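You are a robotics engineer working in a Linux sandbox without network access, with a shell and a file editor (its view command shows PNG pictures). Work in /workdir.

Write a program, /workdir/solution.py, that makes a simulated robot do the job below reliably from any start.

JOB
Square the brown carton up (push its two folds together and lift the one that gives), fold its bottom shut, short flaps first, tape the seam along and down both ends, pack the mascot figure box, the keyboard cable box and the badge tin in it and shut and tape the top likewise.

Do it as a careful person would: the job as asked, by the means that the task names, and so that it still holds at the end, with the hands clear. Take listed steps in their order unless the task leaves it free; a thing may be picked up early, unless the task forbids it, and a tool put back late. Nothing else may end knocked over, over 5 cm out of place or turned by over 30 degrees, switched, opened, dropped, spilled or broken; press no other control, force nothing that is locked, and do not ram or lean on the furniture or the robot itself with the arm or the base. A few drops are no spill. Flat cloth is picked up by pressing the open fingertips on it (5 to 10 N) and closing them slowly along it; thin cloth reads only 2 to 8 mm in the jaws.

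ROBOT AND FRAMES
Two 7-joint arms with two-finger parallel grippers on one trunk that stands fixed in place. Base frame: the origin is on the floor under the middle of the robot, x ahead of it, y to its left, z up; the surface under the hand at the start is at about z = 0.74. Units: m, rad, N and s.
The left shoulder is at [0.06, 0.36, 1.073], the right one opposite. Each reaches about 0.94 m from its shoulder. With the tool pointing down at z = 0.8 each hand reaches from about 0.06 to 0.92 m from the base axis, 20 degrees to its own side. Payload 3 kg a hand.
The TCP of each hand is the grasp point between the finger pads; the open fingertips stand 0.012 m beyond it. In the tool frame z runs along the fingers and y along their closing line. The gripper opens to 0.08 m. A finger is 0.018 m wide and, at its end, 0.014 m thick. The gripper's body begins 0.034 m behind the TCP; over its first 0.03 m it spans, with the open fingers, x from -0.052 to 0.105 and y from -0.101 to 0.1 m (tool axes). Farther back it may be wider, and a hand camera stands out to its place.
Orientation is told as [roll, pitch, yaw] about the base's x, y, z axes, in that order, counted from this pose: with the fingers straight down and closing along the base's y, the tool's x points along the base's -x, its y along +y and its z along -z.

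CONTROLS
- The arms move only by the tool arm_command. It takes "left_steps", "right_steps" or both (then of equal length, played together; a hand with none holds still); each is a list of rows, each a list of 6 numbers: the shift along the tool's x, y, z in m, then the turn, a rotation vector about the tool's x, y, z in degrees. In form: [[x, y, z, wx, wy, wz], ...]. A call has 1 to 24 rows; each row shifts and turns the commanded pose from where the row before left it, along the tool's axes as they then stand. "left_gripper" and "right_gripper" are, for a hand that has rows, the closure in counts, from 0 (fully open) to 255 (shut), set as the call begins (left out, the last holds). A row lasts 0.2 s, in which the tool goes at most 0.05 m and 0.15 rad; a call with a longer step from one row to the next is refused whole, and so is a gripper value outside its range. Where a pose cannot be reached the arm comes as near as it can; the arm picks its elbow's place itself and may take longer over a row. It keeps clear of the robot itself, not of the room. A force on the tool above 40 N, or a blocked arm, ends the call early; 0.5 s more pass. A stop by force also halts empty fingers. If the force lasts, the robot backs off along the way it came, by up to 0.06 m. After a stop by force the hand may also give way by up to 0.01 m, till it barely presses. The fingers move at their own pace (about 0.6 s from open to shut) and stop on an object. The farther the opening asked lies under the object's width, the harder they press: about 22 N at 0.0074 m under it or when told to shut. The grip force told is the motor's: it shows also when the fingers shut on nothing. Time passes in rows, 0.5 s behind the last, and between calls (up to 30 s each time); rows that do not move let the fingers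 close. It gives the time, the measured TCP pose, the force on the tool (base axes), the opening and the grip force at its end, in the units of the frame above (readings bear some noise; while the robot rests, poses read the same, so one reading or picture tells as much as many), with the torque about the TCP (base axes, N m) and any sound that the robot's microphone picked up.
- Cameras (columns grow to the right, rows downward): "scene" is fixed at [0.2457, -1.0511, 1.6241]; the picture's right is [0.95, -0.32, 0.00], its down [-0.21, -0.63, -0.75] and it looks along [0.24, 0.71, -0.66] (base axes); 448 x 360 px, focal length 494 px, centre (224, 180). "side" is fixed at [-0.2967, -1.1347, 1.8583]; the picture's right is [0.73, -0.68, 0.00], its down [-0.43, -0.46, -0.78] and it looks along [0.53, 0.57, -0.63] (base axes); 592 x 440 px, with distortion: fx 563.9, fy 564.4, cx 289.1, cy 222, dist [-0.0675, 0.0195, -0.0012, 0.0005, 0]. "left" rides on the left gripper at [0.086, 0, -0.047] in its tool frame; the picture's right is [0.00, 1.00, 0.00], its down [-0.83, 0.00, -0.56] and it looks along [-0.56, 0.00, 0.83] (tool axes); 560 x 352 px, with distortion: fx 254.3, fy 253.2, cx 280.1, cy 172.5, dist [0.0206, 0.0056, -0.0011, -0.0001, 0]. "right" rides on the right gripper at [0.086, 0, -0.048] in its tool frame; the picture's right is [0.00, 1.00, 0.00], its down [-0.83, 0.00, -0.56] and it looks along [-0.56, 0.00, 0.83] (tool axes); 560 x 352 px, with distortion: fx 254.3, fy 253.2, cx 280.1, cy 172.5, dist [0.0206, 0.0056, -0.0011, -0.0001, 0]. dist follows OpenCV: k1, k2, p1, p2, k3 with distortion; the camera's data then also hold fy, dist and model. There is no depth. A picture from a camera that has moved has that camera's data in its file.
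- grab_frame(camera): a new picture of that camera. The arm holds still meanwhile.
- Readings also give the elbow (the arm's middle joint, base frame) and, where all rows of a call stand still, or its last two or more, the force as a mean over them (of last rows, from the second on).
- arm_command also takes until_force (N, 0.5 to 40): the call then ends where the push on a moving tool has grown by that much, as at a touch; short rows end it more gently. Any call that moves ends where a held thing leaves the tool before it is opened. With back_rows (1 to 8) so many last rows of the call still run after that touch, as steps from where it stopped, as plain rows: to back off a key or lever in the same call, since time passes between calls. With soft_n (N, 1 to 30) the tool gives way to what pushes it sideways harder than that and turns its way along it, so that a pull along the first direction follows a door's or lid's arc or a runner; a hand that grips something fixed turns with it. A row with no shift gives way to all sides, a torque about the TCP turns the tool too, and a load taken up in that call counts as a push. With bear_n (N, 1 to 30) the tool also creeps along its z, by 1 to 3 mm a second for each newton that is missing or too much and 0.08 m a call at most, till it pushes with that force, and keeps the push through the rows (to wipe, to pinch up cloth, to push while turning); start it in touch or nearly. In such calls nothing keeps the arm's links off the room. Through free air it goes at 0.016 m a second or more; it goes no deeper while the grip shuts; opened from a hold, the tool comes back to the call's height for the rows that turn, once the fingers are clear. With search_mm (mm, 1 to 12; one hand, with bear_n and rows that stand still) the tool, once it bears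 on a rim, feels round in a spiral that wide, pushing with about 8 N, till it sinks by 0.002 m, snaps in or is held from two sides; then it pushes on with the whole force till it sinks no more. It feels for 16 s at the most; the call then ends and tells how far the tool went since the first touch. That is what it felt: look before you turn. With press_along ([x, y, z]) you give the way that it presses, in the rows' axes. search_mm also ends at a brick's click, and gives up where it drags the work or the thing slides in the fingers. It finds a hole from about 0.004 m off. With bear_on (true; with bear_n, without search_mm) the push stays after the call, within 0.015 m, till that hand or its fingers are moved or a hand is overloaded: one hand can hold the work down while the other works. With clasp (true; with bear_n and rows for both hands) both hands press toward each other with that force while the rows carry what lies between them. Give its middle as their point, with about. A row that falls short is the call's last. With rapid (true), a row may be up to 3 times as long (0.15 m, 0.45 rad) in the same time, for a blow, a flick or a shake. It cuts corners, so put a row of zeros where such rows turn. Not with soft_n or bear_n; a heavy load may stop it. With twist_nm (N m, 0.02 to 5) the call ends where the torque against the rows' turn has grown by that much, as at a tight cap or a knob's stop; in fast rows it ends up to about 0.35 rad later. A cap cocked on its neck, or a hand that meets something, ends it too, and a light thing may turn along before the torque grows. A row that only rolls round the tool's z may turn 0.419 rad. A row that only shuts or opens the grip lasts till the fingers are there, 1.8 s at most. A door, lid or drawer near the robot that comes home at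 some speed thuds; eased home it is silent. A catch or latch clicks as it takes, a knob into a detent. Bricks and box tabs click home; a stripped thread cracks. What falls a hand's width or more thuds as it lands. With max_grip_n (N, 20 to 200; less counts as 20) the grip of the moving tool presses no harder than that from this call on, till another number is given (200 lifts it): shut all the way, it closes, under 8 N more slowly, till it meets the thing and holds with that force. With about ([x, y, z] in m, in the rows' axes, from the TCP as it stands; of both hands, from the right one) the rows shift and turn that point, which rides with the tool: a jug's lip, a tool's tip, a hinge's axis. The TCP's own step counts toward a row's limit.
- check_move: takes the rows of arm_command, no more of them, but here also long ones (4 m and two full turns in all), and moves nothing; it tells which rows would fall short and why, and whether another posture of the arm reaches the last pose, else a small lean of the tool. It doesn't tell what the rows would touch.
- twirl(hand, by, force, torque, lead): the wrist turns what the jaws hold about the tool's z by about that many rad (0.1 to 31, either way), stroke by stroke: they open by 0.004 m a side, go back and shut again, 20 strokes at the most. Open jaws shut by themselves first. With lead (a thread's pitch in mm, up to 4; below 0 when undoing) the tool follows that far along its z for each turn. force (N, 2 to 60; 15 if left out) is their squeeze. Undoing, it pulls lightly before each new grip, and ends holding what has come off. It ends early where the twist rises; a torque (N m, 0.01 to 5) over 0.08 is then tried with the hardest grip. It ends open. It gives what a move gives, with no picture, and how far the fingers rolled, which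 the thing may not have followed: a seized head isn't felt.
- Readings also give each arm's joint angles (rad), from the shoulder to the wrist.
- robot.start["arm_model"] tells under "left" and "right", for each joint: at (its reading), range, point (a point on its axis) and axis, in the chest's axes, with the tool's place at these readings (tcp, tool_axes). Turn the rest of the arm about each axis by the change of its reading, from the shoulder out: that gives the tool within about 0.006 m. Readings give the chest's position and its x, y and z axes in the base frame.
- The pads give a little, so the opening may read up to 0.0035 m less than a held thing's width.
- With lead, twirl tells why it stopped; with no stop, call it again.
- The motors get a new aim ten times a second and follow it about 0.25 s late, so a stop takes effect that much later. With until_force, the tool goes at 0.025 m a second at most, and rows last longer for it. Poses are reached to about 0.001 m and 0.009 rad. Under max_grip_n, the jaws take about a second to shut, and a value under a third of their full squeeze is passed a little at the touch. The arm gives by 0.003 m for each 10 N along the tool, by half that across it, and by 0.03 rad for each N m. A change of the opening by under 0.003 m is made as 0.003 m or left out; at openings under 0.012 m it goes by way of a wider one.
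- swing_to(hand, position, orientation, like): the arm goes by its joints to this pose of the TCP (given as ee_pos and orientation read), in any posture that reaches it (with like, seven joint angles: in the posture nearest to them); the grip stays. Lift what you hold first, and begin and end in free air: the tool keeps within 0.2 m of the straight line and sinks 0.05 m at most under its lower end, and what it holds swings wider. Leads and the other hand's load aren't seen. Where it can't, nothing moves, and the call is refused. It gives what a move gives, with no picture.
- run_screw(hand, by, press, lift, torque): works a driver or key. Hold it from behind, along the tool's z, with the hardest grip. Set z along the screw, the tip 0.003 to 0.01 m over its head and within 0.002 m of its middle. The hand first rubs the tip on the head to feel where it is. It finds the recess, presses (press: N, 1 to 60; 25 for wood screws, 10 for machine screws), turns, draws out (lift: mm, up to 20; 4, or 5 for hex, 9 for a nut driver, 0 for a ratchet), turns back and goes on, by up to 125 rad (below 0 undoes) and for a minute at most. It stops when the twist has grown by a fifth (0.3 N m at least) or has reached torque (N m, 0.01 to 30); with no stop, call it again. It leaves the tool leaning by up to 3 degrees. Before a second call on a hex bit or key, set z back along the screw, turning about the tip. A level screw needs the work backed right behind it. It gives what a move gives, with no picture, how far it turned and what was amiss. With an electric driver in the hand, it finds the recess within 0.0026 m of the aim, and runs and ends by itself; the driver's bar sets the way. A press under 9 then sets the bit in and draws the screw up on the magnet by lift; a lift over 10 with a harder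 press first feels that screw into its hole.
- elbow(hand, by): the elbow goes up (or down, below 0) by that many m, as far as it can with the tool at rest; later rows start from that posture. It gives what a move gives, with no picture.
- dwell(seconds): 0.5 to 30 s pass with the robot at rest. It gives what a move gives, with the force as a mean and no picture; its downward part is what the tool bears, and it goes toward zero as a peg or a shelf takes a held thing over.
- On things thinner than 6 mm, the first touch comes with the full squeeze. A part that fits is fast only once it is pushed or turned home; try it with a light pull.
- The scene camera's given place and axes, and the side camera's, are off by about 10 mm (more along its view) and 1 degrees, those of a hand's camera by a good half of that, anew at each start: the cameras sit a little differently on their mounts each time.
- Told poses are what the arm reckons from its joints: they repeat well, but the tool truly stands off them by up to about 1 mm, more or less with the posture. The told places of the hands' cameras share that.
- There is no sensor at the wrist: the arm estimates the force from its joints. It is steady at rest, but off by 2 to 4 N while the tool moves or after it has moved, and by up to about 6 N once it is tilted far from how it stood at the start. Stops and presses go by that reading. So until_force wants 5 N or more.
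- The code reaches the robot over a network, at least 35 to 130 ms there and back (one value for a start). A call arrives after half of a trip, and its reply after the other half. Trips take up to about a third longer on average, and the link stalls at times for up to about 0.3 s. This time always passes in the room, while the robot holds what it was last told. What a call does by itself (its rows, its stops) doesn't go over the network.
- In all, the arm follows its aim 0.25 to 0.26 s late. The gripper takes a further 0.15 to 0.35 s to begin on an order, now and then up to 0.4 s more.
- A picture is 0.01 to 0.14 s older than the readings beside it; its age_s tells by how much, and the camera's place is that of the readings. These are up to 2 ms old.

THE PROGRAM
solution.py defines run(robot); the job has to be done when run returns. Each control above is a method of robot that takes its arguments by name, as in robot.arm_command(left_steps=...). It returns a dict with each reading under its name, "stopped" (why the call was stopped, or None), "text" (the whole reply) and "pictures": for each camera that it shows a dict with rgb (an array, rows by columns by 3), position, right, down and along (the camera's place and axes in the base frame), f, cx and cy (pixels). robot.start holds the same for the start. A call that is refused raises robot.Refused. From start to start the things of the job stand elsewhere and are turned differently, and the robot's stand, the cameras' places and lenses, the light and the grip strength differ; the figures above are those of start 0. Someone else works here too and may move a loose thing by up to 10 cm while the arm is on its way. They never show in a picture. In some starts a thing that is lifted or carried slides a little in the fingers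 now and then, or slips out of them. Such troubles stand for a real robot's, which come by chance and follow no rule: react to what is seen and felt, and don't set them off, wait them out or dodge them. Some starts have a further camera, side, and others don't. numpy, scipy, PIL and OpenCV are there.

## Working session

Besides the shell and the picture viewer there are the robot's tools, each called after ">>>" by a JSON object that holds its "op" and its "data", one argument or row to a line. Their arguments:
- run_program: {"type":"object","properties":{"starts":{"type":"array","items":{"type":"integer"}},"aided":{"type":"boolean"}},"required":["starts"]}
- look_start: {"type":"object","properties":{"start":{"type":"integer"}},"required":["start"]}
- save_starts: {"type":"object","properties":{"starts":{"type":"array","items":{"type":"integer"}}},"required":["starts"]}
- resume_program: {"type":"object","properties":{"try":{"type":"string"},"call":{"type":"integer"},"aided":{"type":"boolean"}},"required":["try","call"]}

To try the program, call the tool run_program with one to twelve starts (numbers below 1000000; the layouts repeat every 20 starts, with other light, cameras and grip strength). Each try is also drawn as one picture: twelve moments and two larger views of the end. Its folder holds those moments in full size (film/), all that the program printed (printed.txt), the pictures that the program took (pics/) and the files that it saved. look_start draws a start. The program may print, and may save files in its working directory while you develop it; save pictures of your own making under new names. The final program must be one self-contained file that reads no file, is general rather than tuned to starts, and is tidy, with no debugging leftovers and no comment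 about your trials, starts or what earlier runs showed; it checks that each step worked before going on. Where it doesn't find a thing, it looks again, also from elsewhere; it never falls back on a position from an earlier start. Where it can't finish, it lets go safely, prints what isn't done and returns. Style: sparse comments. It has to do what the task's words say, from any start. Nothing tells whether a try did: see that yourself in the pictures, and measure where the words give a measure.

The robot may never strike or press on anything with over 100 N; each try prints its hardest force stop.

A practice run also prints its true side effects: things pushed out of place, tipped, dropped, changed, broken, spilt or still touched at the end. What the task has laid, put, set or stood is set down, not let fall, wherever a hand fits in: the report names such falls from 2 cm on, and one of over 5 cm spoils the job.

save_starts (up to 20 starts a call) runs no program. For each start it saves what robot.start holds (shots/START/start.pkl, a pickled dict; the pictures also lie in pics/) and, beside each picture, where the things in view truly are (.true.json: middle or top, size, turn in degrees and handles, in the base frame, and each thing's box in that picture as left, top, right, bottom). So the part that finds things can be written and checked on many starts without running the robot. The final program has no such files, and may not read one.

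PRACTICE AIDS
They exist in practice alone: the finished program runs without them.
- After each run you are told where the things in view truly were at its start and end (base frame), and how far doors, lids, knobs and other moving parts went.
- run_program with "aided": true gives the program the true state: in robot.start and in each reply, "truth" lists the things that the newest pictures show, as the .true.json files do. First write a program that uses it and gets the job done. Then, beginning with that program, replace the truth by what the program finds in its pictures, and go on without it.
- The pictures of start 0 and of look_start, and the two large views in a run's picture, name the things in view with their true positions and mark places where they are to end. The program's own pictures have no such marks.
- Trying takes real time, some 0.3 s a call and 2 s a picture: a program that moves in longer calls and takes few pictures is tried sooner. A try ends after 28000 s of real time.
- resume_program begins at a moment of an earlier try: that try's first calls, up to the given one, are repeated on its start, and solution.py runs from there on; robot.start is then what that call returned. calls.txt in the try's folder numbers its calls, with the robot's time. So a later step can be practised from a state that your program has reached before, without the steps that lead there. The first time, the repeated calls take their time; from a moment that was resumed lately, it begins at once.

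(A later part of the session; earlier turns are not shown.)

```bash
cd /workdir && cat src/steps.py
```

```text
# ---------------------------------------------------------------- the job

SURVEY = (((0.36, 0.22, 1.20), (0.60, 0.20), 0), ((0.45, 0.12, 1.16), (0.52, 0.30), 50),
          ((0.50, 0.24, 1.20), (0.50, 0.20), 0), ((0.48, 0.40, 1.16), (0.56, 0.20), -50),
          ((0.60, 0.42, 1.18), (0.52, 0.16), -100))
PARKED = {'left': (vec(0.42, 0.25, CLEAR), down(-20)), 'right': (vec(0.46, -0.52, CLEAR), down(20))}
HOVER, SIDEWAYS = (-0.19, 0.05, -20), 0
GUN_WRIST, PINCH_WRIST = (1.8, 0.2, 1.1), (1.7, 0.8, 0.3)
# where the end walls are clasped: distance from the taped face, offset from the middle
TIPPING, RISING = (0.034, 0.042), (0.088, 0.033)
# lean when picking up, depth of the grip, sideways tilt and offset when setting down
PACKING = {'mascot figure box': (24, 0.011, -14, -0.012), 'keyboard cable box': (30, 0.008, 20, 0.017),
           'badge tin': (-18, 0.002, -4, -0.002)}


def spots(x, y, yaws, step=0.012):
    return np.array([(*p, yaw) for p in lattice(*zip(x, y), step) for yaw in yaws])


def choose(candidates, gaps, enough, near, weight=0.03):
    """The spot with the most room, up to enough; of like ones the nearest."""
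    best = np.argmax(np.minimum(gaps, enough) - weight * vec(*[Place(*c).gap(near) for c in candidates]))
    return Place(*candidates[best]), gaps[best]


class Job:
    def __init__(self, robot):
        self.arms = Arms(robot)
        self.eyes = Eyes(self.arms)
        self.items = {}
        self.flat = self.box = self.gun = self.tray = self.foot = self.edge = None
        self.home = self.home_room = None

    # ------------------------------------------------------------ looking and planning

    def survey(self):
        arms = self.arms
        arms.rise(CLEAR)
        views = []
        for (x, y, z), (tx, ty), yaw in SURVEY:
            arms.move(grip=dict.fromkeys(HANDS, OPEN), **{
                h: viewing(vec(x, s * (y + 0.08) - 0.12, z), vec(tx, s * (ty - 0.04) - 0.12, TABLE), s * yaw)
                for h, s in SIDE.items()})
            views += self.eyes.shoot(*HANDS)
        self.eyes.calibrate(views)
        self.flat, self.gun, self.items, self.tray, self.foot, self.edge = self.eyes.everything(views)

    def solids(self):
        return self.fixed() + [item_solid(name, *item) for name, item in self.items.items()]

    def patch(self, yaws, x=(0.12, 0.29), step=0.012):
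        """Spots between the tape gun and the things to pack."""
        return spots(self.edge + vec(*x), self.gun.y + vec(0.19, 0.39), yaws, step)

    def look_at_flat(self):
        self.arms.rise(TABLE + 0.16)
        for _ in range(2):
            spot = Place(self.flat.x, self.flat.y, np.clip(self.flat.yaw, -115, -65))
            self.arms.move(**{h: viewing(spot.at(-0.24 * s, 0, 0.27), spot.at(-0.07 * s), spot.yaw + 90 - 90 * s)
                              for h, s in SIDE.items()})
            before, self.flat = self.flat, self.eyes.flat(self.eyes.shoot(*HANDS), self.flat)
            if self.flat.gap(before) < 0.04:
                break

    def look_at_box(self, state, hands=HANDS):
        for _ in range(2):
            spot = Place(self.box.x, self.box.y, 90)
            self.arms.travel(grip=dict.fromkeys(hands, OPEN), **{
                h: viewing(spot.at(0.22 * SIDE[h], 0.11, 0.42), spot.at(0.04 * SIDE[h], 0, 0.1), -58 * SIDE[h]) for h in hands})
            before, self.box = self.box, self.eyes.box(self.eyes.shoot(*hands), self.box, state)
            note('box', self.box)
            if self.box.gap(before) < 0.06:
                break

    def fixed(self):
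        return gun_solids(self.gun) + [solid(self.tray, TRAY), leaflet_solid(self.foot)]

    def elbow_room(self, candidates):
        """The room there is to fold and pack the carton at these spots."""
        rim = RIM['top']
        shape = underside(outline(END, FACE), hand_points(
            at_walls(ORIGIN, END, rim, 25, 0.01), on_short_flaps(ORIGIN, rim, -0.03, 0.045), on_short_flaps(ORIGIN, rim, 0.022, -0.018),
            *[pinching_long_flap(ORIGIN, rim, h, a, b) for h in HANDS for a, b in ((0, 0), (0, 0.05), (35, 0), (66, 0))]))
        reaching = hand_points(*map(self.best_grasp, self.items)) * vec(1, 1, 0) + TABLE * Z if self.items else ORIGIN.at()[None]
        x, yaw = candidates[:, 0], candidates[:, 2]
        return np.min([room(shape, candidates, self.fixed()),
                       [distance(reaching, [solid(Place(*c), (2 * END, 2 * FACE, 0.3), -0.1)]).min() for c in candidates],
                       0.02 + leeway([{'left': in_box(ORIGIN, 20, 0.017, 0.25)}, on_long_flaps(ORIGIN, RIM['bottom'], 10, 0.08)], candidates),
                       x - 0.44, x - self.edge - 0.1, 0.045 - 0.005 * np.abs(yaw - 91)], 0)

    def taping_spot(self, end):
        """Where the carton can be taped and turned right round."""
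        rim = RIM[end]
        moments = [at_walls(Place(0, 0, yaw - TAPING_YAW), half, rim, 0, 0.012) for yaw in range(TAPING_YAW - 90, TAPING_YAW + 1, 15) for half in (END, FACE)]
        shape = underside([ORIGIN.at() + np.hypot(END, FACE) * heading(a) for a in range(0, 360, 8)],
                          hand_points(at_walls(ORIGIN, END, rim, 25, 0.012), *moments))
        candidates = spots((0.44, 0.58), self.gun.y + vec(0.23, 0.43), (TAPING_YAW,))
        gaps = np.min([room(shape, candidates, self.solids()), candidates[:, 0] - self.edge - 0.1,
                       0.015 + leeway(moments + [{'left': on_seam(ORIGIN, rim, 0.05, 0.08)}], candidates)], 0)
        spot, gap = choose(candidates, gaps, 0.03, self.box)
        note('taping', spot, gap)
        return spot

    def plan_home(self):
        candidates = spots((0.45, 0.58), self.gun.y + vec(0.19, 0.39), (88, 91, 94))
        self.home, self.home_room = choose(candidates, self.elbow_room(candidates), 0.035, Place(0.51, -0.16, 91))
        note('home', self.home, self.home_room)

    # ------------------------------------------------------------ squaring up

    def make_room(self):
        """Slides the flat carton until the fingers fit beside both folds."""
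        body = outline(0.18, 0.126)
        shape = underside(hand_points(squeeze(ORIGIN, *SQUEEZE[0][:4], -0.005)), body)
        moments = [squeeze(ORIGIN, *key) for key in SQUEEZE]
        for tries in range(8):
            self.look_at_flat()
            flat, solids = self.flat, self.solids()
            candidates = in_reach(moments, self.patch(range(-110, -69, 5), step=0.006))
            goal, best = choose(candidates, room(shape, candidates, solids), 0.012, flat, 0.05)
            gap = room(shape, flat.spot, solids)[0]
            note('flat', flat, gap, goal, best)
            if (abs(flat.yaw + 90) < 26 and flat.x > self.edge + 0.105 and gap > min(0.004, best - 0.001 * (2 + tries))
                    and (len(in_reach(moments, flat.spot)) or flat.gap(goal) < 0.02)):
                return
            turn = wrap(goal.yaw - flat.yaw)
            stops = self.patch(flat.yaw + np.clip(turn * np.linspace(0.4 * (abs(turn) > 45), 1, 5), -45, 45))
            stops = np.vstack([goal.spot[:int(abs(turn) <= 45)], stops])
            ends = [flat.spot, goal.spot] if abs(turn) < 90 else [flat.spot]
            gaps = np.min([room(body, end + k * (stops - end), solids) for end in ends for k in (0.33, 0.67, 1)], 0)
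            self.slide(choose(stops, gaps, min(0.002, room(body, flat.spot, solids)[0]), goal, 0.02)[0])
        raise Trouble('there is no room to squeeze the carton')

    def slide(self, goal):
        turn = wrap(goal.yaw - self.flat.yaw)
        start = Place(self.flat.x, self.flat.y, -90 - min(turn, 0))
        end = Place(goal.x, goal.y, start.yaw + turn)
        note('slide', goal)
        self.arms.play([on_flat(start, 0.1), on_flat(start, 0.012)], grip=dict.fromkeys(HANDS, counts(0.04)))
        self.arms.play([on_flat(start, -0.003)], 0.005)
        self.arms.play([on_flat(start.toward(end, k), -0.003) for k in np.linspace(0, 1, 3 + int(abs(turn) / 4))], 0.012)
        self.arms.play([on_flat(end, 0.008)], 0.006)
        self.flat = goal

    def squeezing(self):
        return (self.arms.force('right') - self.arms.force('left')) @ self.flat.u / 2

    def square_up(self):
        arms = self.arms
        self.make_room()
        flat = self.flat
        moments = [upend(ORIGIN, 0.126, 90, s) for s in (0, 0.027, 0.054)]
        candidates = in_reach(moments, self.patch(range(-105, -69, 5), (0.11, 0.29)))
        shape = underside(outline(0.1, 0.14), hand_points(*moments))
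        stand, gap = choose(candidates, room(shape, candidates, self.solids()), 0.02, flat)
        note('stand', stand, gap)
        keys = np.array(SQUEEZE, float)
        beside = squeeze(flat, *keys[0, :4], -0.005)
        arms.play([{h: shifted(p, z * Z) for h, p in beside.items()} for z in (0.08, 0.025)],
                  grip=dict.fromkeys(HANDS, counts(0.049)))
        arms.play([beside], 0.008)
        note('beside', *[arms.lag(h) * 1000 for h in HANDS])
        arms.play([squeeze(flat, *keys[0])], 0.004)
        keys[:2, 4] += np.clip(0.0005 * (26 - self.squeezing()), 0, 0.008)
        arms.play([squeeze(flat, *keys[0])], 0.002)
        note('pressed', *[arms.lag(h) * 1000 for h in HANDS])
        arms.play([squeeze(flat, *key) for key in ramp(keys[:2], (2, 9, 9, 9, 1)) + ramp(keys[1:3], (3.5, 4, 4, 4, 1))[1:]])
        note('lifted', *[arms.lag(h) * 1000 for h in HANDS])
        turned = flat.moved(0.03, 0, min(-92 - flat.yaw, 0)).moved(-0.03)
        arms.play([squeeze(flat.toward(turned, np.clip((key[1] - 25) / 25 + (key[0] > 128), 0, 1)), *key)
                   for key in ramp(keys[2:], (4.5, 4, 4, 4, 1))[1:]])
        note('diamond', *[arms.lag(h) * 1000 for h in HANDS])
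        start = turned.moved(*(sum(p for p, _ in squeeze(ORIGIN, *SQUEEZE[-1]).values())[:2] / 2))
        arms.play([upend(start, z, 0) for z in (0.16, 0.175, 0.195)]
                  + [upend(start.toward(stand, k), 0.21, 90 * k) for k in np.linspace(0, 1, 16)]
                  + [upend(stand, z, 90) for z in (0.18, 0.15, 0.135, 0.13, 0.126)])
        note('stood', *[arms.lag(h) * 1000 for h in HANDS])
        arms.play([upend(stand, 0.126, 90, s) for s in (0.002, 0.005, 0.012, 0.02, 0.03, 0.04, 0.048, 0.056)])
        arms.play([upend(stand, z, 90, s) for z, s in ((0.14, 0.064), (0.18, 0.08), (0.34, 0.09))])
        self.box = stand.moved(turn=141)

    def carry(self, end, lift=0.008):
        """Takes the standing carton by its near flap to where it is worked on."""
        arms, rim, box = self.arms, RIM[end], self.box
        arms.travel(right=PARKED['right'], left=over_near_flap(box, rim, 0.06), grip={'left': counts(0.05)})
        arms.move(0.02, left=over_near_flap(box, rim))
        arms.grip(left=SHUT)
        note('pinch', arms.width('left'))
        arms.move(0.02, left=[over_near_flap(box.toward(self.home, k), rim, lift) for k in np.linspace(0, 1, 6)])
        arms.move(0.004, left=over_near_flap(self.home, rim))
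        arms.grip(left=counts(0.04))
        arms.move(left=over_near_flap(self.home, rim, 0.06))
        self.box = self.home

    def turn(self, end, *stops, slant=0):
        """Slides the carton between the open fingers of both hands; each stop is a spot and an angle to turn by."""
        arms, stop = self.arms, None

        def hands(place, half, *offsets):
            return at_walls(place, half, RIM[end], max(slant, (place.yaw - 55) / 6), *offsets)

        for to, by in stops:
            quarters = round((80 - self.box.yaw - by / 2) / 90)
            start, half = self.box.moved(turn=90 * quarters), FACE if quarters % 2 else END
            if stop:
                arms.play([hands(stop.toward(start, k), END, 0.01, 0.05) for k in np.linspace(0, 1, 7)])
            else:
                arms.travel(**hands(start, END, 0.04, 0.1), grip=dict.fromkeys(HANDS, OPEN))
            stop = Place(to.x, to.y, start.yaw + by)
            arms.play([hands(start, half, 0.018, 0.05), hands(start, half, 0.014)], 0.02)
            arms.play([hands(start, half, -0.002)], 0.005)
            arms.play([hands(start.toward(stop, k), half, -0.002) for k in np.linspace(0, 1, 3 + int(abs(by) / 4))[1:]], 0.014)
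            note('turned', *[arms.lag(h) * 1000 for h in HANDS])
            arms.play([hands(stop, half, 0.008)], 0.005)
            arms.play([hands(stop, half, 0.01, 0.05)])
            self.box = Place(to.x, to.y, 90 + wrap(self.box.yaw + by - 90, 180))

    def bring_home(self, end, state):
        for _ in range(3):
            self.look_at_box(state)
            if self.elbow_room(self.box.spot)[0] > min(0.015, self.home_room - 0.006):
                return
            self.carry(end, 0.008 if end == 'bottom' or self.items else 0)
        raise Trouble('the carton cannot be moved into reach')

    # ------------------------------------------------------------ folding

    def fold_short_flaps(self, end):
        arms, rim, box = self.arms, RIM[end], self.box
        arms.travel(**on_short_flaps(box, rim, -0.035, 0.13))
        arms.play([on_short_flaps(box, rim, -0.03, 0.045)])
        arms.play([on_short_flaps(box, rim, 0.022, 0.045), on_short_flaps(box, rim, 0.022, 0.002)], 0.008)
        arms.play([on_short_flaps(box, rim, 0.022, -0.016)], 0.005)
        note('shorts', *[arms.lag(h) * 1000 for h in HANDS])
        arms.play([on_short_flaps(box, rim, 0.022, 0.06)], 0.015)
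        arms.play([on_short_flaps(box, rim, 0, 0.12)])

    def fold_long_flaps(self, end):
        arms, rim, box = self.arms, RIM[end], self.box

        def pinch(hand, angle, back=0):
            return pinching_long_flap(box, rim, hand, angle, back)

        arms.travel(PINCH_WRIST, {'left': counts(0.04)}, left=pinch('left', 0, 0.05))
        arms.travel(grip={'right': OPEN}, right=across_short_flaps(box, rim, 0.05))
        arms.move(0.012, left=pinch('left', 0), right=across_short_flaps(box, rim, -0.004))
        arms.grip(left=SHUT)
        note('far pinched', arms.width('left'), arms.lag('right') * 1000)
        arms.move(left=[pinch('left', a) for a in range(3, 37, 3)])
        note('far 36')
        arms.move(right=[across_short_flaps(box, rim, 0.12), shifted(across_short_flaps(box, rim, 0.18), -0.1 * box.u)])
        arms.travel((0.3, 0.6, 0.3), {'right': counts(0.04)}, right=pinch('right', 0, 0.05))
        arms.move(0.012, left=[pinch('left', a) for a in range(42, 67, 6)],
                  right=[pinch('right', 0, b) for b in np.linspace(0.04, 0, 5)])
        arms.grip(right=SHUT)
        note('near pinched', arms.width('right'))
        arms.move(right=[pinch('right', a) for a in (*range(3, 30, 3), *range(30, 67, 6))])
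        note('both 66')
        arms.play([{h: pinch(h, a) for h in HANDS} for a in range(60, 35, -6)])
        arms.grip(**dict.fromkeys(HANDS, counts(0.035)))
        arms.play([{h: pinch(h, 36, 0.05) for h in HANDS}], 0.02)

    def crease(self, end):
        """Presses both long flaps flat, so that they spring back only half way."""
        arms, rim, box = self.arms, RIM[end], self.box
        arms.travel(**on_long_flaps(box, rim, 10), grip=dict.fromkeys(HANDS, SHUT))
        arms.play([on_long_flaps(box, rim, a) for a in range(15, 96, 5)])
        note('creased', *[arms.lag(h) * 1000 for h in HANDS])
        arms.play([on_long_flaps(box, rim, a) for a in range(85, 24, -15)] + [on_long_flaps(box, rim, 25, 0.08)])

    def hold_seam(self, end):
        arms, rim, box = self.arms, RIM[end], self.box
        arms.travel(left=on_seam(box, rim, 0.05, 0.065), grip={'left': OPEN})
        for height, opening in ((0.028, 0.08), (0.014, 0.06), (-0.008, 0.045)):
            arms.move(0.006, left=on_seam(box, rim, 0.05, height), grip={'left': counts(opening)})
        note('held', arms.lag('left') * 1000)

    # ------------------------------------------------------------ taping

    def with_gun(self, *poses):
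        return [compose(pose, self.hold) for pose in poses]

    def take_gun(self):
        arms = self.arms
        arms.travel(right=PARKED['right'], grip={'right': counts(0.042)})
        for _ in range(4):
            self.hold = on_handle(GUN_LEAN - 4)
            arms.swing('right', self.with_gun(gun_lying(self.gun, 0.16))[0], GUN_WRIST)
            note('over')
            self.gun = self.eyes.gun(self.eyes.shoot('right'), self.gun)
            arms.move(right=self.with_gun(gun_lying(self.gun, 0.04)))
            if arms.move(0.008, right=self.with_gun(gun_lying(self.gun)), until_force=12, must=False):
                arms.grip(right=SHUT)
                self.hold = on_handle()
                arms.move(0.02, right=self.with_gun(gun_lying(self.gun, 0.06)))
                self.gun_state('lifted')
                if 0.016 < arms.width('right') < 0.028:
                    return
            arms.move(right=self.with_gun(gun_lying(self.gun, 0.06)), grip={'right': counts(0.042)})
        raise Trouble('the tape gun cannot be picked up')

    def carrying(self, end):
        """Hand poses from above the gun's place to where it hangs beside the carton's right end."""
        (start, R), (goal, goal_R) = self.with_gun(gun_lying(self.gun, 0.06), rolling(self.box, RIM[end], *HOVER))
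        turn = Rotation.from_matrix(goal_R @ R.T).as_rotvec()
        turn -= 2 * np.pi * unit(turn) * (turn @ R[:, 2] > 0)
        return [(start + k * (goal - start) + 4 * k * (1 - k) * vec(0, -0.06, 0.04), Rotation.from_rotvec(k * turn).as_matrix() @ R)
                for k in np.linspace(0, 1, 25)]

    def fetch_gun(self, end, state):
        arms = self.arms
        self.look_at_box((end, state))
        self.take_gun()
        arms.move(0.03, right=self.carrying(end))
        self.gun_state('hung', True)

    def return_gun(self, end):
        arms = self.arms
        arms.move(0.03, right=self.carrying(end)[::-1])
        self.gun_state('back', True)
        arms.move(0.02, right=self.with_gun(gun_lying(self.gun, 0.015)))
        arms.move(0.004, right=self.with_gun(gun_lying(self.gun, -0.006)), until_force=8, must=False)
        note('laid', (arms.pose('right')[0] - self.gun.at()) * 1000)
        arms.grip(right=counts(0.042))
        arms.move(right=shifted(arms.aim['right'], 0.16 * Z))
        arms.swing('right', PARKED['right'])

    def gun_state(self, tag, fix=False):
        h = self.hold; e = true_hold(self); r = roller_at(self)
        if not fix: self.hold = h
        note(tag, e[0], r, self.arms.width('right') * 1000, self.arms.heard)
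        self.arms.heard = ''

    def lay_strip(self, end):
        """Tapes from half way down the right end wall to beyond the middle of the seam, and cuts the tape there."""
        arms, rim, box = self.arms, RIM[end], self.box
        keys = [HOVER]

        def roll(step, *more):
            arms.move(step, right=self.with_gun(*[rolling(box.moved(0, SIDEWAYS), rim, *key) for key in ramp([keys[-1], *more], (0.05, 0.05, 5))[1:]]))
            keys.extend(more)
            self.gun_state(str(more[-1]))

        roll(0.03, (-0.137, -0.05, -48))
        roll(0.005, (-0.114, -0.05, -48))
        roll(0.008, (-0.114, -0.006, -48))
        roll(0.004, (-0.116, 0.002, -42), (-0.113, 0.008, -30), (-0.106, 0.009, -22))
        roll(0.006, (-0.09, 0.008, -18), (-0.05, 0.008, -18))
        arms.move(0.012, left=[on_seam(box, rim, s, h) for s, h in ((0.05, 0.008), (0.092, 0.008), (0.092, -0.005))])
        note('hop', arms.lag('left') * 1000)
        roll(0.012, (0.035, 0.008, -18))
        roll(0.012, (0.035, 0.008, -30))
        roll(0.012, (0.035, 0.008, -36))
        roll(0.012, (0.035, 0.008, -42))
        roll(0.008, (0.033, 0.02, -42))
        roll(0.03, (0.02, 0.05, -40), HOVER)
        arms.move(left=[on_seam(box, rim, 0.092, 0.03), on_seam(box, rim, 0.14, 0.13)])
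        pic(arms, 'left')

    # ------------------------------------------------------------ turning over

    def quarter_turn(self, start, goal, corners, rolls):
        """Turns the carton about the line between its clasped end walls; corners are (v, z) from that line."""
        arms = self.arms

        def height(turn):
            return max(-v * sin(turn) - z * cos(turn) for v, z in corners)

        def hands(k, lift, left_gap=-0.005, right_gap=None):
            return clasp(start.toward(goal, k), height(90 * k) + lift, rolls[0] + k * (rolls[1] - rolls[0]),
                         left_gap, left_gap if right_gap is None else right_gap)

        arms.play([hands(0, 0.1, 0.03), hands(0, 0.04, 0.018)], grip={'left': counts(0.05), 'right': SHUT})
        arms.play([hands(0, 0, 0.012)], 0.015)
        arms.play([hands(0, 0, 0.004, 0.012), hands(0, 0, -0.004, 0.012), hands(0, 0, -0.009, -0.001)], 0.004)
        start = start.moved(-0.004)
        note('clasp', *[arms.lag(h) * 1000 for h in HANDS])
        arms.play([hands(0, 0.006), hands(0, 0.014)] + [hands(k, 0.014 + 0.02 * sin(180 * k)) for k in np.linspace(0.05, 1, 20)], 0.03)
        note('turned', *[arms.lag(h) * 1000 for h in HANDS])
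        arms.play([hands(1, 0), hands(1, 0, 0.004)], 0.004)
        arms.play([hands(1, 0.003, 0.012), hands(1, 0.05, 0.018), hands(1, 0.12, 0.03)])

    def free_spot(self, body, moments, x, near):
        candidates = in_reach(moments, self.patch(range(77, 98, 5), x))
        shape = underside(body, hand_points(*moments))
        spot, gap = choose(candidates, room(shape, candidates, self.solids()), 0.018, near, 0.06)
        note('flip', spot, gap)
        return spot

    def turn_over(self):
        arms, tall = self.arms, RIM['bottom'] + 0.007
        self.turn('bottom', (self.box, 90 - self.box.yaw))
        upright = self.free_spot(outline(END, FACE), [clasp(ORIGIN.moved(0, -RISING[1]), RISING[0], 0, 0.012, 0.012)],
                                 (0.11, 0.33), self.home)
        face = self.free_spot(outline(END, tall / 2) + tall / 2 * Y,
                              [clasp(ORIGIN.moved(0, TIPPING[0]), FACE + TIPPING[1], 45, 0.012, 0.012),
                               clasp(ORIGIN.moved(0, RISING[0]), FACE + RISING[1], -90, 0.012, 0.012)],
                              (0.17, 0.38), upright.moved(0, -0.06))
        start = clasp(self.box.moved(0, TIPPING[1]), 0.25, -45, 0.03, 0.03)
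        arms.travel((1.5, 0.8, 1.2), left=start['left'])
        arms.travel((0.3, 0.6, 0.3), right=start['right'])
        self.quarter_turn(self.box.moved(0, TIPPING[1]), face.moved(0, TIPPING[0]),
                          [(v - TIPPING[1], TIPPING[0] - z) for v in (-FACE, FACE) for z in (0, tall)], (-45, 45))
        self.quarter_turn(face.moved(0, RISING[0]), upright.moved(0, -RISING[1]),
                          [(v - RISING[0], z - RISING[1]) for v in (0, tall) for z in (-FACE, FACE)], (-90, 0))
        self.box = upright

    # ------------------------------------------------------------ packing

    def best_grasp(self, name):
        item = self.items[name]
        yaw = np.interp(item[0].x, (0.55, 0.7), (130, 10)) if 'tin' in name else 55 + wrap(item[0].yaw - 55, 180)
        return on_item(item, *PACKING[name][:2], yaw)

    def pick(self, name):
        arms = self.arms
        for _ in range(4):
            p, R = self.best_grasp(name)
            place = self.items[name][0]
            above = vec(np.clip(p[0], 0.42, 0.72), p[1], TABLE + 0.27), R
            arms.travel(left=above, grip={'left': counts(0.072)})
            self.items[name] = self.eyes.item(name, self.eyes.shoot('left'), self.items[name])
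            if self.items[name][0].gap(place) > 0.03:
                continue
            p, R = self.best_grasp(name)
            arms.move(left=[(p + 0.07 * Z, R), (p + 0.035 * Z, R)])
            if arms.move(0.008, left=(p, R), until_force=12, must=False):
                arms.grip(left=SHUT)
                arms.move(left=[(p + 0.06 * Z, R), above])
                note('picked', name, arms.width('left'))
                if abs(arms.width('left') - ITEMS[name][1]) < 0.006:
                    return
            arms.grip(left=counts(0.072))
        raise Trouble(f'the {name} cannot be picked up')

    def pack(self, name):
        arms, key = self.arms, PACKING[name][2:]
        self.pick(name)
        del self.items[name]
        box = self.box = self.eyes.box(self.eyes.shoot('right'), self.box, ('top', 'open'))
        arms.move(left=[(arms.aim['left'][0], down(-60)), in_box(box, *key, 0.27), in_box(box, *key, 0.23)])
        arms.move(0.005, left=in_box(box, *key, 0.07), until_force=7, must=False)
        note('placed', name, (arms.pose('left')[0] - box.at()) * 1000)
        arms.grip(left=counts(0.068))
        arms.move(0.025, left=in_box(box, *key, 0.25))
        arms.move(left=in_box(box, 0, 0.03, 0.27))
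        self.eyes.shoot('left'); t = TRUTH[name]
        note('lies', (np.array([box.u, box.v, Z]) @ (vec(*t['centre']) - box.at())) * 1000, t['yaw'], t['tilt'])
```

```bash
cd /workdir && cat src/view.py && cat src/sight.py
```

```text
# ---------------------------------------------------------------- pictures

# ranges of log(red / green) and log(blue / green), counted from the table top's
COLOURS = {'brown': ((0.035, 0.62), (-1.2, 0.05)), 'red': ((0.42, 3), (-0.15, 0.6)), 'purple': ((-0.2, 0.4), (0.5, 3)),
           'teal': ((-3, -0.4), (0, 1)), 'plain': ((-0.3, -0.07), (0.12, 0.48)), 'orange': ((0.16, 0.7), (-1.5, -0.16))}


class View:
    """An undistorted picture from a hand's camera."""

    def __init__(self, hand, picture):
        self.hand = hand
        self.focal, self.centre = vec(picture['f'], picture.get('fy', picture['f'])), vec(picture['cx'], picture['cy'])
        lens = np.array([[self.focal[0], 0, self.centre[0]], [0, self.focal[1], self.centre[1]], [0, 0, 1]])
        self.size = picture['rgb'].shape[1::-1]
        maps = cv2.initUndistortRectifyMap(lens, vec(*picture.get('dist', (0, 0, 0, 0))), None, lens, self.size, cv2.CV_32FC1)
        self.rgb = cv2.remap(np.ascontiguousarray(picture['rgb']), *maps, cv2.INTER_CUBIC, borderMode=cv2.BORDER_REPLICATE)
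        self.smooth = cv2.GaussianBlur(self.rgb.astype(np.float32), (0, 0), 0.8)
        logs = np.log(cv2.GaussianBlur(self.smooth, (0, 0), 0.8) + 4)
        self.tint = logs[..., ::2] - logs[..., 1:2]
        axes = np.column_stack([picture[k] for k in ('right', 'down', 'along')])
        self.told = self.eye, self.axes = vec(*picture['position']), Rotation.from_matrix(axes).as_matrix()
        rays = self.rays(np.stack(np.meshgrid(*map(np.arange, self.size)), -1))
        self.free = np.pad(((rays[..., 1] < 0.29) | (np.abs(rays[..., 0]) < 0.29))[4:-4, 4:-4], 4).astype(np.float32)

    def rays(self, pixels):
        return np.concatenate([(pixels - self.centre) / self.focal, np.ones_like(pixels[..., :1])], -1)

    def mounted(self, error):
        return self.told[0] + self.told[1] @ error[3:], self.told[1] @ Rotation.from_rotvec(error[:3]).as_matrix()

    def correct(self, error, table_tint):
        self.eye, self.axes = self.mounted(error)
        self.tint -= table_tint

    def project(self, points):
        q = (points - self.eye) @ self.axes
        return q[..., :2] / np.maximum(q[..., 2:], 1e-3) * self.focal + self.centre

    def sees(self, points, faces=()):
        """Which points are in the picture, clear of the fingers and not behind one of the faces."""
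        seen = sample(self.free, self.project(points)) > 0.99
        for corner, a, b in faces:
            normal, sight = np.cross(a, b), points - self.eye
            k = (corner - self.eye) @ normal / (sight @ normal + 1e-12)
            on = (self.eye + k[:, None] * sight - corner) @ np.linalg.pinv([a, b])
            seen &= ~((k < 0.985) & (np.abs(on - 0.5) < 0.5).all(1))
        return seen

    def mask(self, colour):
        low, high = np.transpose(COLOURS[colour])
        return ((self.tint > low) & (self.tint < high)).all(-1).astype(np.float32)

    def likeness(self, colour):
        """Highest on the borders of what has the colour, and lower within it."""
        mask = cv2.GaussianBlur(self.mask(colour), (0, 0), 2.2)
        return (0.4 * mask + 4.4 * np.hypot(*np.gradient(mask))) * self.free

    def edges_near(self, points, tangents, reach):
        """For each point of a line: the picture's normal, the best edge along it, and whether there is one."""
        pixels = self.project(points)
        along = self.project(points + 0.002 * tangents) - pixels
        along /= np.linalg.norm(along, axis=1, keepdims=True) + 1e-9
        normal, steps = along[:, ::-1] * (-1, 1), np.arange(-reach - 2, reach + 3)
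        strip = pixels[:, None] + steps[:, None] * normal[:, None]
        profile = np.mean([sample(self.smooth, strip + k * along[:, None]) for k in (-3, -1.5, 0, 1.5, 3)], 0)
        slope = (profile[:, 2:] - profile[:, :-2]) / (profile[:, 2:] + profile[:, :-2] + 30)
        strength = np.hypot(slope.mean(-1), 5 * slope.std(-1))
        before, here, after = strength[:, :-2], strength[:, 1:-1], strength[:, 2:]
        peak = (here >= before) & (here > after) & (here > 0.02)
        offsets = steps[2:-2] + (after - before) / np.maximum(4 * here - 2 * before - 2 * after, 1e-6)
        best = np.argmax(peak * np.sqrt(np.minimum(here, 0.12)) * np.exp(-0.7 * (steps[2:-2] / reach) ** 2), 1)
        rows = np.arange(len(points))
        return normal, pixels + offsets[rows, best, None] * normal, peak[rows, best]


def sample(image, pixels):
    flat = np.clip(pixels, -9, 9999).astype(np.float32).reshape(len(pixels), -1, 2)
    return cv2.remap(image, flat, None, cv2.INTER_LINEAR).reshape(pixels.shape[:-1] + image.shape[2:])


def mount_errors(views):
    """How each hand's camera truly sits, from the features that the views share."""
    sift, found = cv2.SIFT_create(2000, contrastThreshold=0.012, enable_precise_upscale=True), []
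    for view in views:
        grey = cv2.cvtColor(view.rgb, cv2.COLOR_RGB2GRAY)
        keys, marks = sift.detectAndCompute(cv2.convertScaleAbs(grey, alpha=130 / np.median(grey)), view.free.astype(np.uint8))
        found.append((view.rays(cv2.KeyPoint_convert(keys)), marks))
    pairs = [(i, j, found[i][0][a.queryIdx], found[j][0][a.trainIdx]) for i in range(len(views)) for j in range(i)
             for a, b in cv2.BFMatcher().knnMatch(found[i][1], found[j][1], k=2) if a.distance < 0.75 * b.distance]
    i, j, first, second = map(np.array, zip(*pairs))

    def misses(x):
        eyes, axes = map(np.array, zip(*[v.mounted(x.reshape(2, 6)[HANDS.index(v.hand)]) for v in views]))
        a, b, base = np.einsum('nij,nj->ni', axes[i], first), np.einsum('nij,nj->ni', axes[j], second), eyes[i] - eyes[j]
        na, nb = np.cross(base, a), np.cross(base, b)
        return views[0].focal[0] * (na * b).sum(1) / np.sqrt((na * na + nb * nb).sum(1))

    x = np.zeros(12)
    for scale in (4, 1.5, 0.5):
        x = least_squares(lambda x: np.r_[misses(x), x / 0.03], x, loss='cauchy', f_scale=scale, x_scale=0.01).x
    return dict(zip(HANDS, x.reshape(2, 6)))


def table_tint(views):
    points = lattice((0.42, -0.65, TABLE), (0.8, 0.45, TABLE), 0.01)
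    tints = np.vstack([sample(view.tint, view.project(points))[view.sees(points)] for view in views])
    crowd = (np.abs(tints[::50, None] - tints[::5]) < 0.025).all(2).sum(1)
    return np.median(tints[(np.abs(tints - tints[::50][np.argmax(crowd)]) < 0.035).all(1)], 0)


# ---------------------------------------------------------------- wire models: lines, and faces that may hide them

def loop(corners):
    return list(zip(corners, [*corners[1:], corners[0]]))


def circle(centre, radius):
    return loop([centre + radius * 1.003 * heading(a) for a in range(0, 360, 10)])


def block(size, base=0, middle=vec(0, 0, 0)):
    foot = [middle + vec(su * size[0] / 2, sv * size[1] / 2, base) for su, sv in ((1, 1), (-1, 1), (-1, -1), (1, -1))]
    up = size[2] * Z
    return (loop(foot) + loop([p + up for p in foot]) + [(p, p + up) for p in foot],
            [(p, q - p, up) for p, q in loop(foot)] + [(foot[0] + up, foot[1] - foot[0], foot[3] - foot[0])])


def flat_model():
    return block((0.362, 0.253, 0.007))


def gun_model():
    top = vec(*ROLL[:2], 0.054)
    return circle(top, 0.037) + circle(top, 0.0535) + block((0.128, 0.02, 0.003), 0.039, vec(-0.0885, -0.016, 0))[0][4:8], []


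def item_model(name, size, base):
    return (circle((base + size[2]) * Z, size[0] / 2), []) if 'tin' in name else block(size, base)


def leaflet_model():
    up = rot(X, -20) @ Z * 0.16
    left, right = vec(-0.21, 0, 0.001), vec(0.21, 0, 0.001)
    return [(left, right), (left, left + up), (right, right + up)], []


def carton_model(rim, skew, *angles):
    """Four lines for each flap (the short ones first), then the walls' lines."""
    lines, faces = [], []
    for side, angle in zip((X, -X, Y, -Y), angles):
        long = abs(side[1])
        hinge = side * (HINGE if long else END - BOARD / 2) + (rim + 0.004 * long) * Z
        half, out = np.cross(Z, side) * (END - 0.002 if long else HALF_WIDE - 0.002), FLAP * (cos(angle) * Z - sin(angle) * side)
        lines += loop([hinge - half, hinge + half, hinge + out + half, hinge + out - half])
        faces.append((hinge - half, 2 * half, out))
    walls = block((2 * END - 0.002, 2 * FACE - 0.002, rim + 0.003), 0.001)
    shear = np.array([X, heading(90 + skew), Z])
    return np.array(lines + walls[0][:4] + walls[0][8:]) @ shear, np.array(faces + walls[1][:4]) @ shear


def showing(angles):
    """Numbers of the carton model's lines that show as edges."""
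    shut = min(angles[2:]) > 78
    return [4 * k + line for k, angle in enumerate(angles) for line in range(4)
            if not (line == 0 and angle < 25 or shut and (k < 2 or line == 2))] + list(range(16, 24))


def placed(model, x, y, yaw):
    lines, faces = (np.reshape(part, (-1, n, 3)) @ rot(Z, yaw).T for part, n in zip(model, (2, 3)))
    faces[:, 0] += (x, y, TABLE)
    return lines + (x, y, TABLE), faces


def stations(lines, spacing):
    """Evenly spaced stations on the lines: the line of each and how far along it."""
    ends = np.r_[0, np.cumsum(np.linalg.norm(lines[:, 1] - lines[:, 0], axis=1))]
    at = np.interp(np.arange(spacing / 2, ends[-1], spacing), ends, np.arange(len(ends)))
    return at.astype(int), at[:, None] % 1


def points_on(lines, index, part):
    return lines[index, 0] * (1 - part) + lines[index, 1] * part


def sweep(views, colour, model, near, span, yaws, step=0.005):
    """The few places within span of near at which the model's level lines best match the colour's borders."""
    lines = np.array(model[0])
    lines = lines[np.abs(lines[:, 0, 2] - lines[:, 1, 2]) < 0.9 * np.linalg.norm(lines[:, 0] - lines[:, 1], axis=1)]
    points = points_on(lines, *stations(lines, np.ptp(lines) / 14))
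    levels = np.round(points[:, 2] / 0.008).astype(int)
    margin, n = int(np.linalg.norm(points[:, :2], axis=1).max() / step) + 2, 2 * int(span / step) + 1
    axis = (np.arange(n + 2 * margin) - margin - n // 2) * step
    grid = near.at() + axis[:, None, None] * X + axis[:, None] * Y
    images = [np.dstack([view.likeness(colour), view.free]) for view in views]
    maps = {k: sum(sample(image, view.project(grid + points[levels == k, 2].mean() * Z)) for view, image in zip(views, images))
            for k in set(levels)}
    found = []
    for yaw in yaws:
        cells = np.round((points @ rot(Z, yaw).T)[:, :2] / step).astype(int) + margin
        total = sum(maps[k][i:i + n, j:j + n] for k, (i, j) in zip(levels, cells))
        score = total[..., 0] / (total[..., 1] + 0.15 * len(points) * len(views))
        i, j = np.unravel_index(np.argmax(score), score.shape)
        found.append((score[i, j], Place(*grid[margin + i, margin + j, :2], yaw)))
    best = []
    for score, place in sorted(found, key=lambda f: -f[0]):
        if score > 0.85 * max(s for s, _ in found) and all(place.gap(other) > 0.025 for other in best):
            best.append(place)
    return best[:3]


def support(views, lines, faces, spacing=0.008):
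    """How many of the stations in view lie on an edge of the pictures, and how many are in view."""
    index, part = stations(lines, spacing)
    points, tangents, counted = points_on(lines, index, part), directions(lines)[index], np.zeros(2)
    for view in views:
        seen = view.sees(points, faces)
        if seen.any():
            _, edges, found = view.edges_near(points[seen], tangents[seen], 2)
            counted += (found * np.exp(-((edges - view.project(points[seen])) ** 2).sum(1) / 8)).sum(), seen.sum()
    return counted


def directions(lines):
    spans = lines[:, 1] - lines[:, 0]
    return spans / np.linalg.norm(spans, axis=1, keepdims=True)


def fit(views, build, start, doubt, reaches=(7, 4, 2, 2)):
    """Moves the model that build makes of its numbers onto the pictures' edges; gives the numbers and the share that matches."""
    x = start = vec(*start)
    index, part = stations(build(*x)[0], 0.008)
    for reach in reaches:
        lines, faces = build(*x)
        points, tangents, matches = points_on(lines, index, part), directions(lines)[index], []
        for view in views:
            seen = np.flatnonzero(view.sees(points, faces))
            if len(seen):
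                normals, edges, found = view.edges_near(points[seen], tangents[seen], reach)
                matches.append((view, seen[found], normals[found], edges[found]))

        def misses(x):
            points = points_on(build(*x)[0], index, part)
            off = np.concatenate([[]] + [((view.project(points[k]) - edges) * normals).sum(1) for view, k, normals, edges in matches])
            return np.r_[(x - start) / doubt, 0.5 * off / (1 + (off / (0.6 + 0.25 * reach)) ** 2) ** 0.35]

        x = least_squares(misses, x, x_scale=doubt, max_nfev=8).x
    hits, seen = support(views, *build(*x))
    return x, hits / (seen + 5)


# ---------------------------------------------------------------- finding things

# angles of the short and of the long flaps from upright
STATES = {'open': (0, 0), 'shorts': (61, 0), 'ajar': (86, 44), 'shut': (90, 90)}
MIDDLE, MATCH = Place(0.55, -0.12, 0), 0.62


def locate(views, colour, model, near, span, yaws):
    """The best place for a rigid model and the share of it that matches there."""
    fits = [fit(views, lambda *x: placed(model, *x), seed.spot[0], (0.02, 0.02, 10))
            for seed in sweep(views, colour, model, near, span, yaws)]
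    x, share = max(fits, key=lambda f: f[1], default=(near.spot[0], 0))
    return Place(*x), share


def find(*args):
    place, share = locate(*args)
    note('share', args[1], share)
    return place if share > MATCH else None


def brightness(views, points):
    seen = np.array([view.sees(points) for view in views])
    values = np.array([sample(view.smooth, view.project(points)).sum(1) for view in views])
    return (values * seen).sum(0) / np.maximum(seen.sum(0), 1e-6)


def find_table_edge(views):
    xs = np.arange(0.18, 0.5, 0.005)
    light = vec(*[np.median(brightness(views, lattice((x, -0.5, TABLE), (x, 0.3, TABLE), 0.01))) for x in xs])
    return xs[2 + np.argmax(light[4:] - light[:-4])]


def find_leaflet(views):
    return find(views, 'plain', leaflet_model(), MIDDLE.moved(0.2), 0.35, range(-130, -49, 4))


def find_tray(views):
    return find(views, 'plain', block(TRAY), MIDDLE.moved(0, 0.25), 0.35, range(0, 180, 5))


def find_flat(views, near=MIDDLE, span=0.5):
    """The heading of the flat carton runs from the fold that is nearer to the slits in its upper layer."""
    flat = find(views, 'brown', flat_model(), near, span, range(0, 180, 4))

    def slits(flat):
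        return min(brightness(views, np.array([flat.at(u, v, 0.01) for v in (-0.11, -0.09, -0.07, 0.07, 0.09, 0.11)])).mean()
                   for u in np.arange(-0.038, -0.021, 0.002))

    return flat and min((Place(flat.x, flat.y, wrap(flat.yaw + k + 90) - 90) for k in (0, 180)), key=slits)


def find_gun(views, near=MIDDLE, span=0.6):
    return find(views, 'red', gun_model(), near, span, range(-180, 180, 4))


def find_item(views, name, tray, near=MIDDLE, span=0.6):
    """Place, size as it lies and height of its foot."""
    a, b, c = ITEMS[name]
    for size in [(a, b, c)] if 'tin' in name else [(a, b, c), (a, c, b)]:
        base, place = TRAY[2], near
        for width in (span, 0.02):
            place, share = locate(views, ITEM_COLOURS[name], item_model(name, size, base), place, width,
                                  [0] if 'tin' in name else range(0, 180, 6))
            base = TRAY[2] * (distance(place.at(z=0.003), [solid(tray, TRAY)]) < 0.005)
        note('share', name, share)
        if share > MATCH:
            return place, size, base
    return None


def flap_angle(views, x, rim, k):
    """Tries one flap at all angles."""
    def score(angle):
        lines, faces = placed(carton_model(rim, *x[3:4 + k], angle, *x[5 + k:]), *x[:3])
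        hits, seen = support(views, lines[4 * k + 1:4 * k + 4:1 + (angle > 78 and k > 1)], faces)
        return (hits + 4) / (seen + 16) - 0.002 * abs(angle - x[4 + k])

    return max(range(-6, 93, 3), key=score)


def fit_box(views, rim, x, *reaches):
    shown = showing(x[4:])

    def build(x, y, yaw, *shape):
        lines, faces = placed(carton_model(rim, *shape), x, y, yaw)
        return lines[shown], faces

    return fit(views, build, x, (0.02, 0.02, 10, 4 if x[4] < 25 else 0.3, 2, 2, 2, 2), *reaches)


def find_box(views, end, state, near=MIDDLE, span=0.4):
    """Place of the standing carton and the angles of its flaps."""
    rim, fits = RIM[end], [(None, 0)]
    for name in sorted(STATES, key=lambda name: name != state):
        angles = np.repeat(STATES[name], 2)
        model = carton_model(rim, 0, *angles)[0][showing(angles)], []
        for seed in sweep(views, 'brown', model, near, span, range(0, 180, 4))[:2]:
            x = fit_box(views, rim, (*seed.spot[0], 0, *angles))[0]
            for k in (2, 3, 0, 1):
                x[4 + k] = flap_angle(views, x, rim, k) if k > 1 or max(x[6:]) < 25 else 88
            fits.append(fit_box(views, rim, (*x[:3], x[3] * (x[4] < 25), *x[4:]), (4, 2, 2)))
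        x, share = max(fits, key=lambda f: f[1])
        if share > MATCH + 0.08:
            break
    note('share', end, share, x)
    return (Place(*x[:3]), x[4:]) if share > MATCH else None
```

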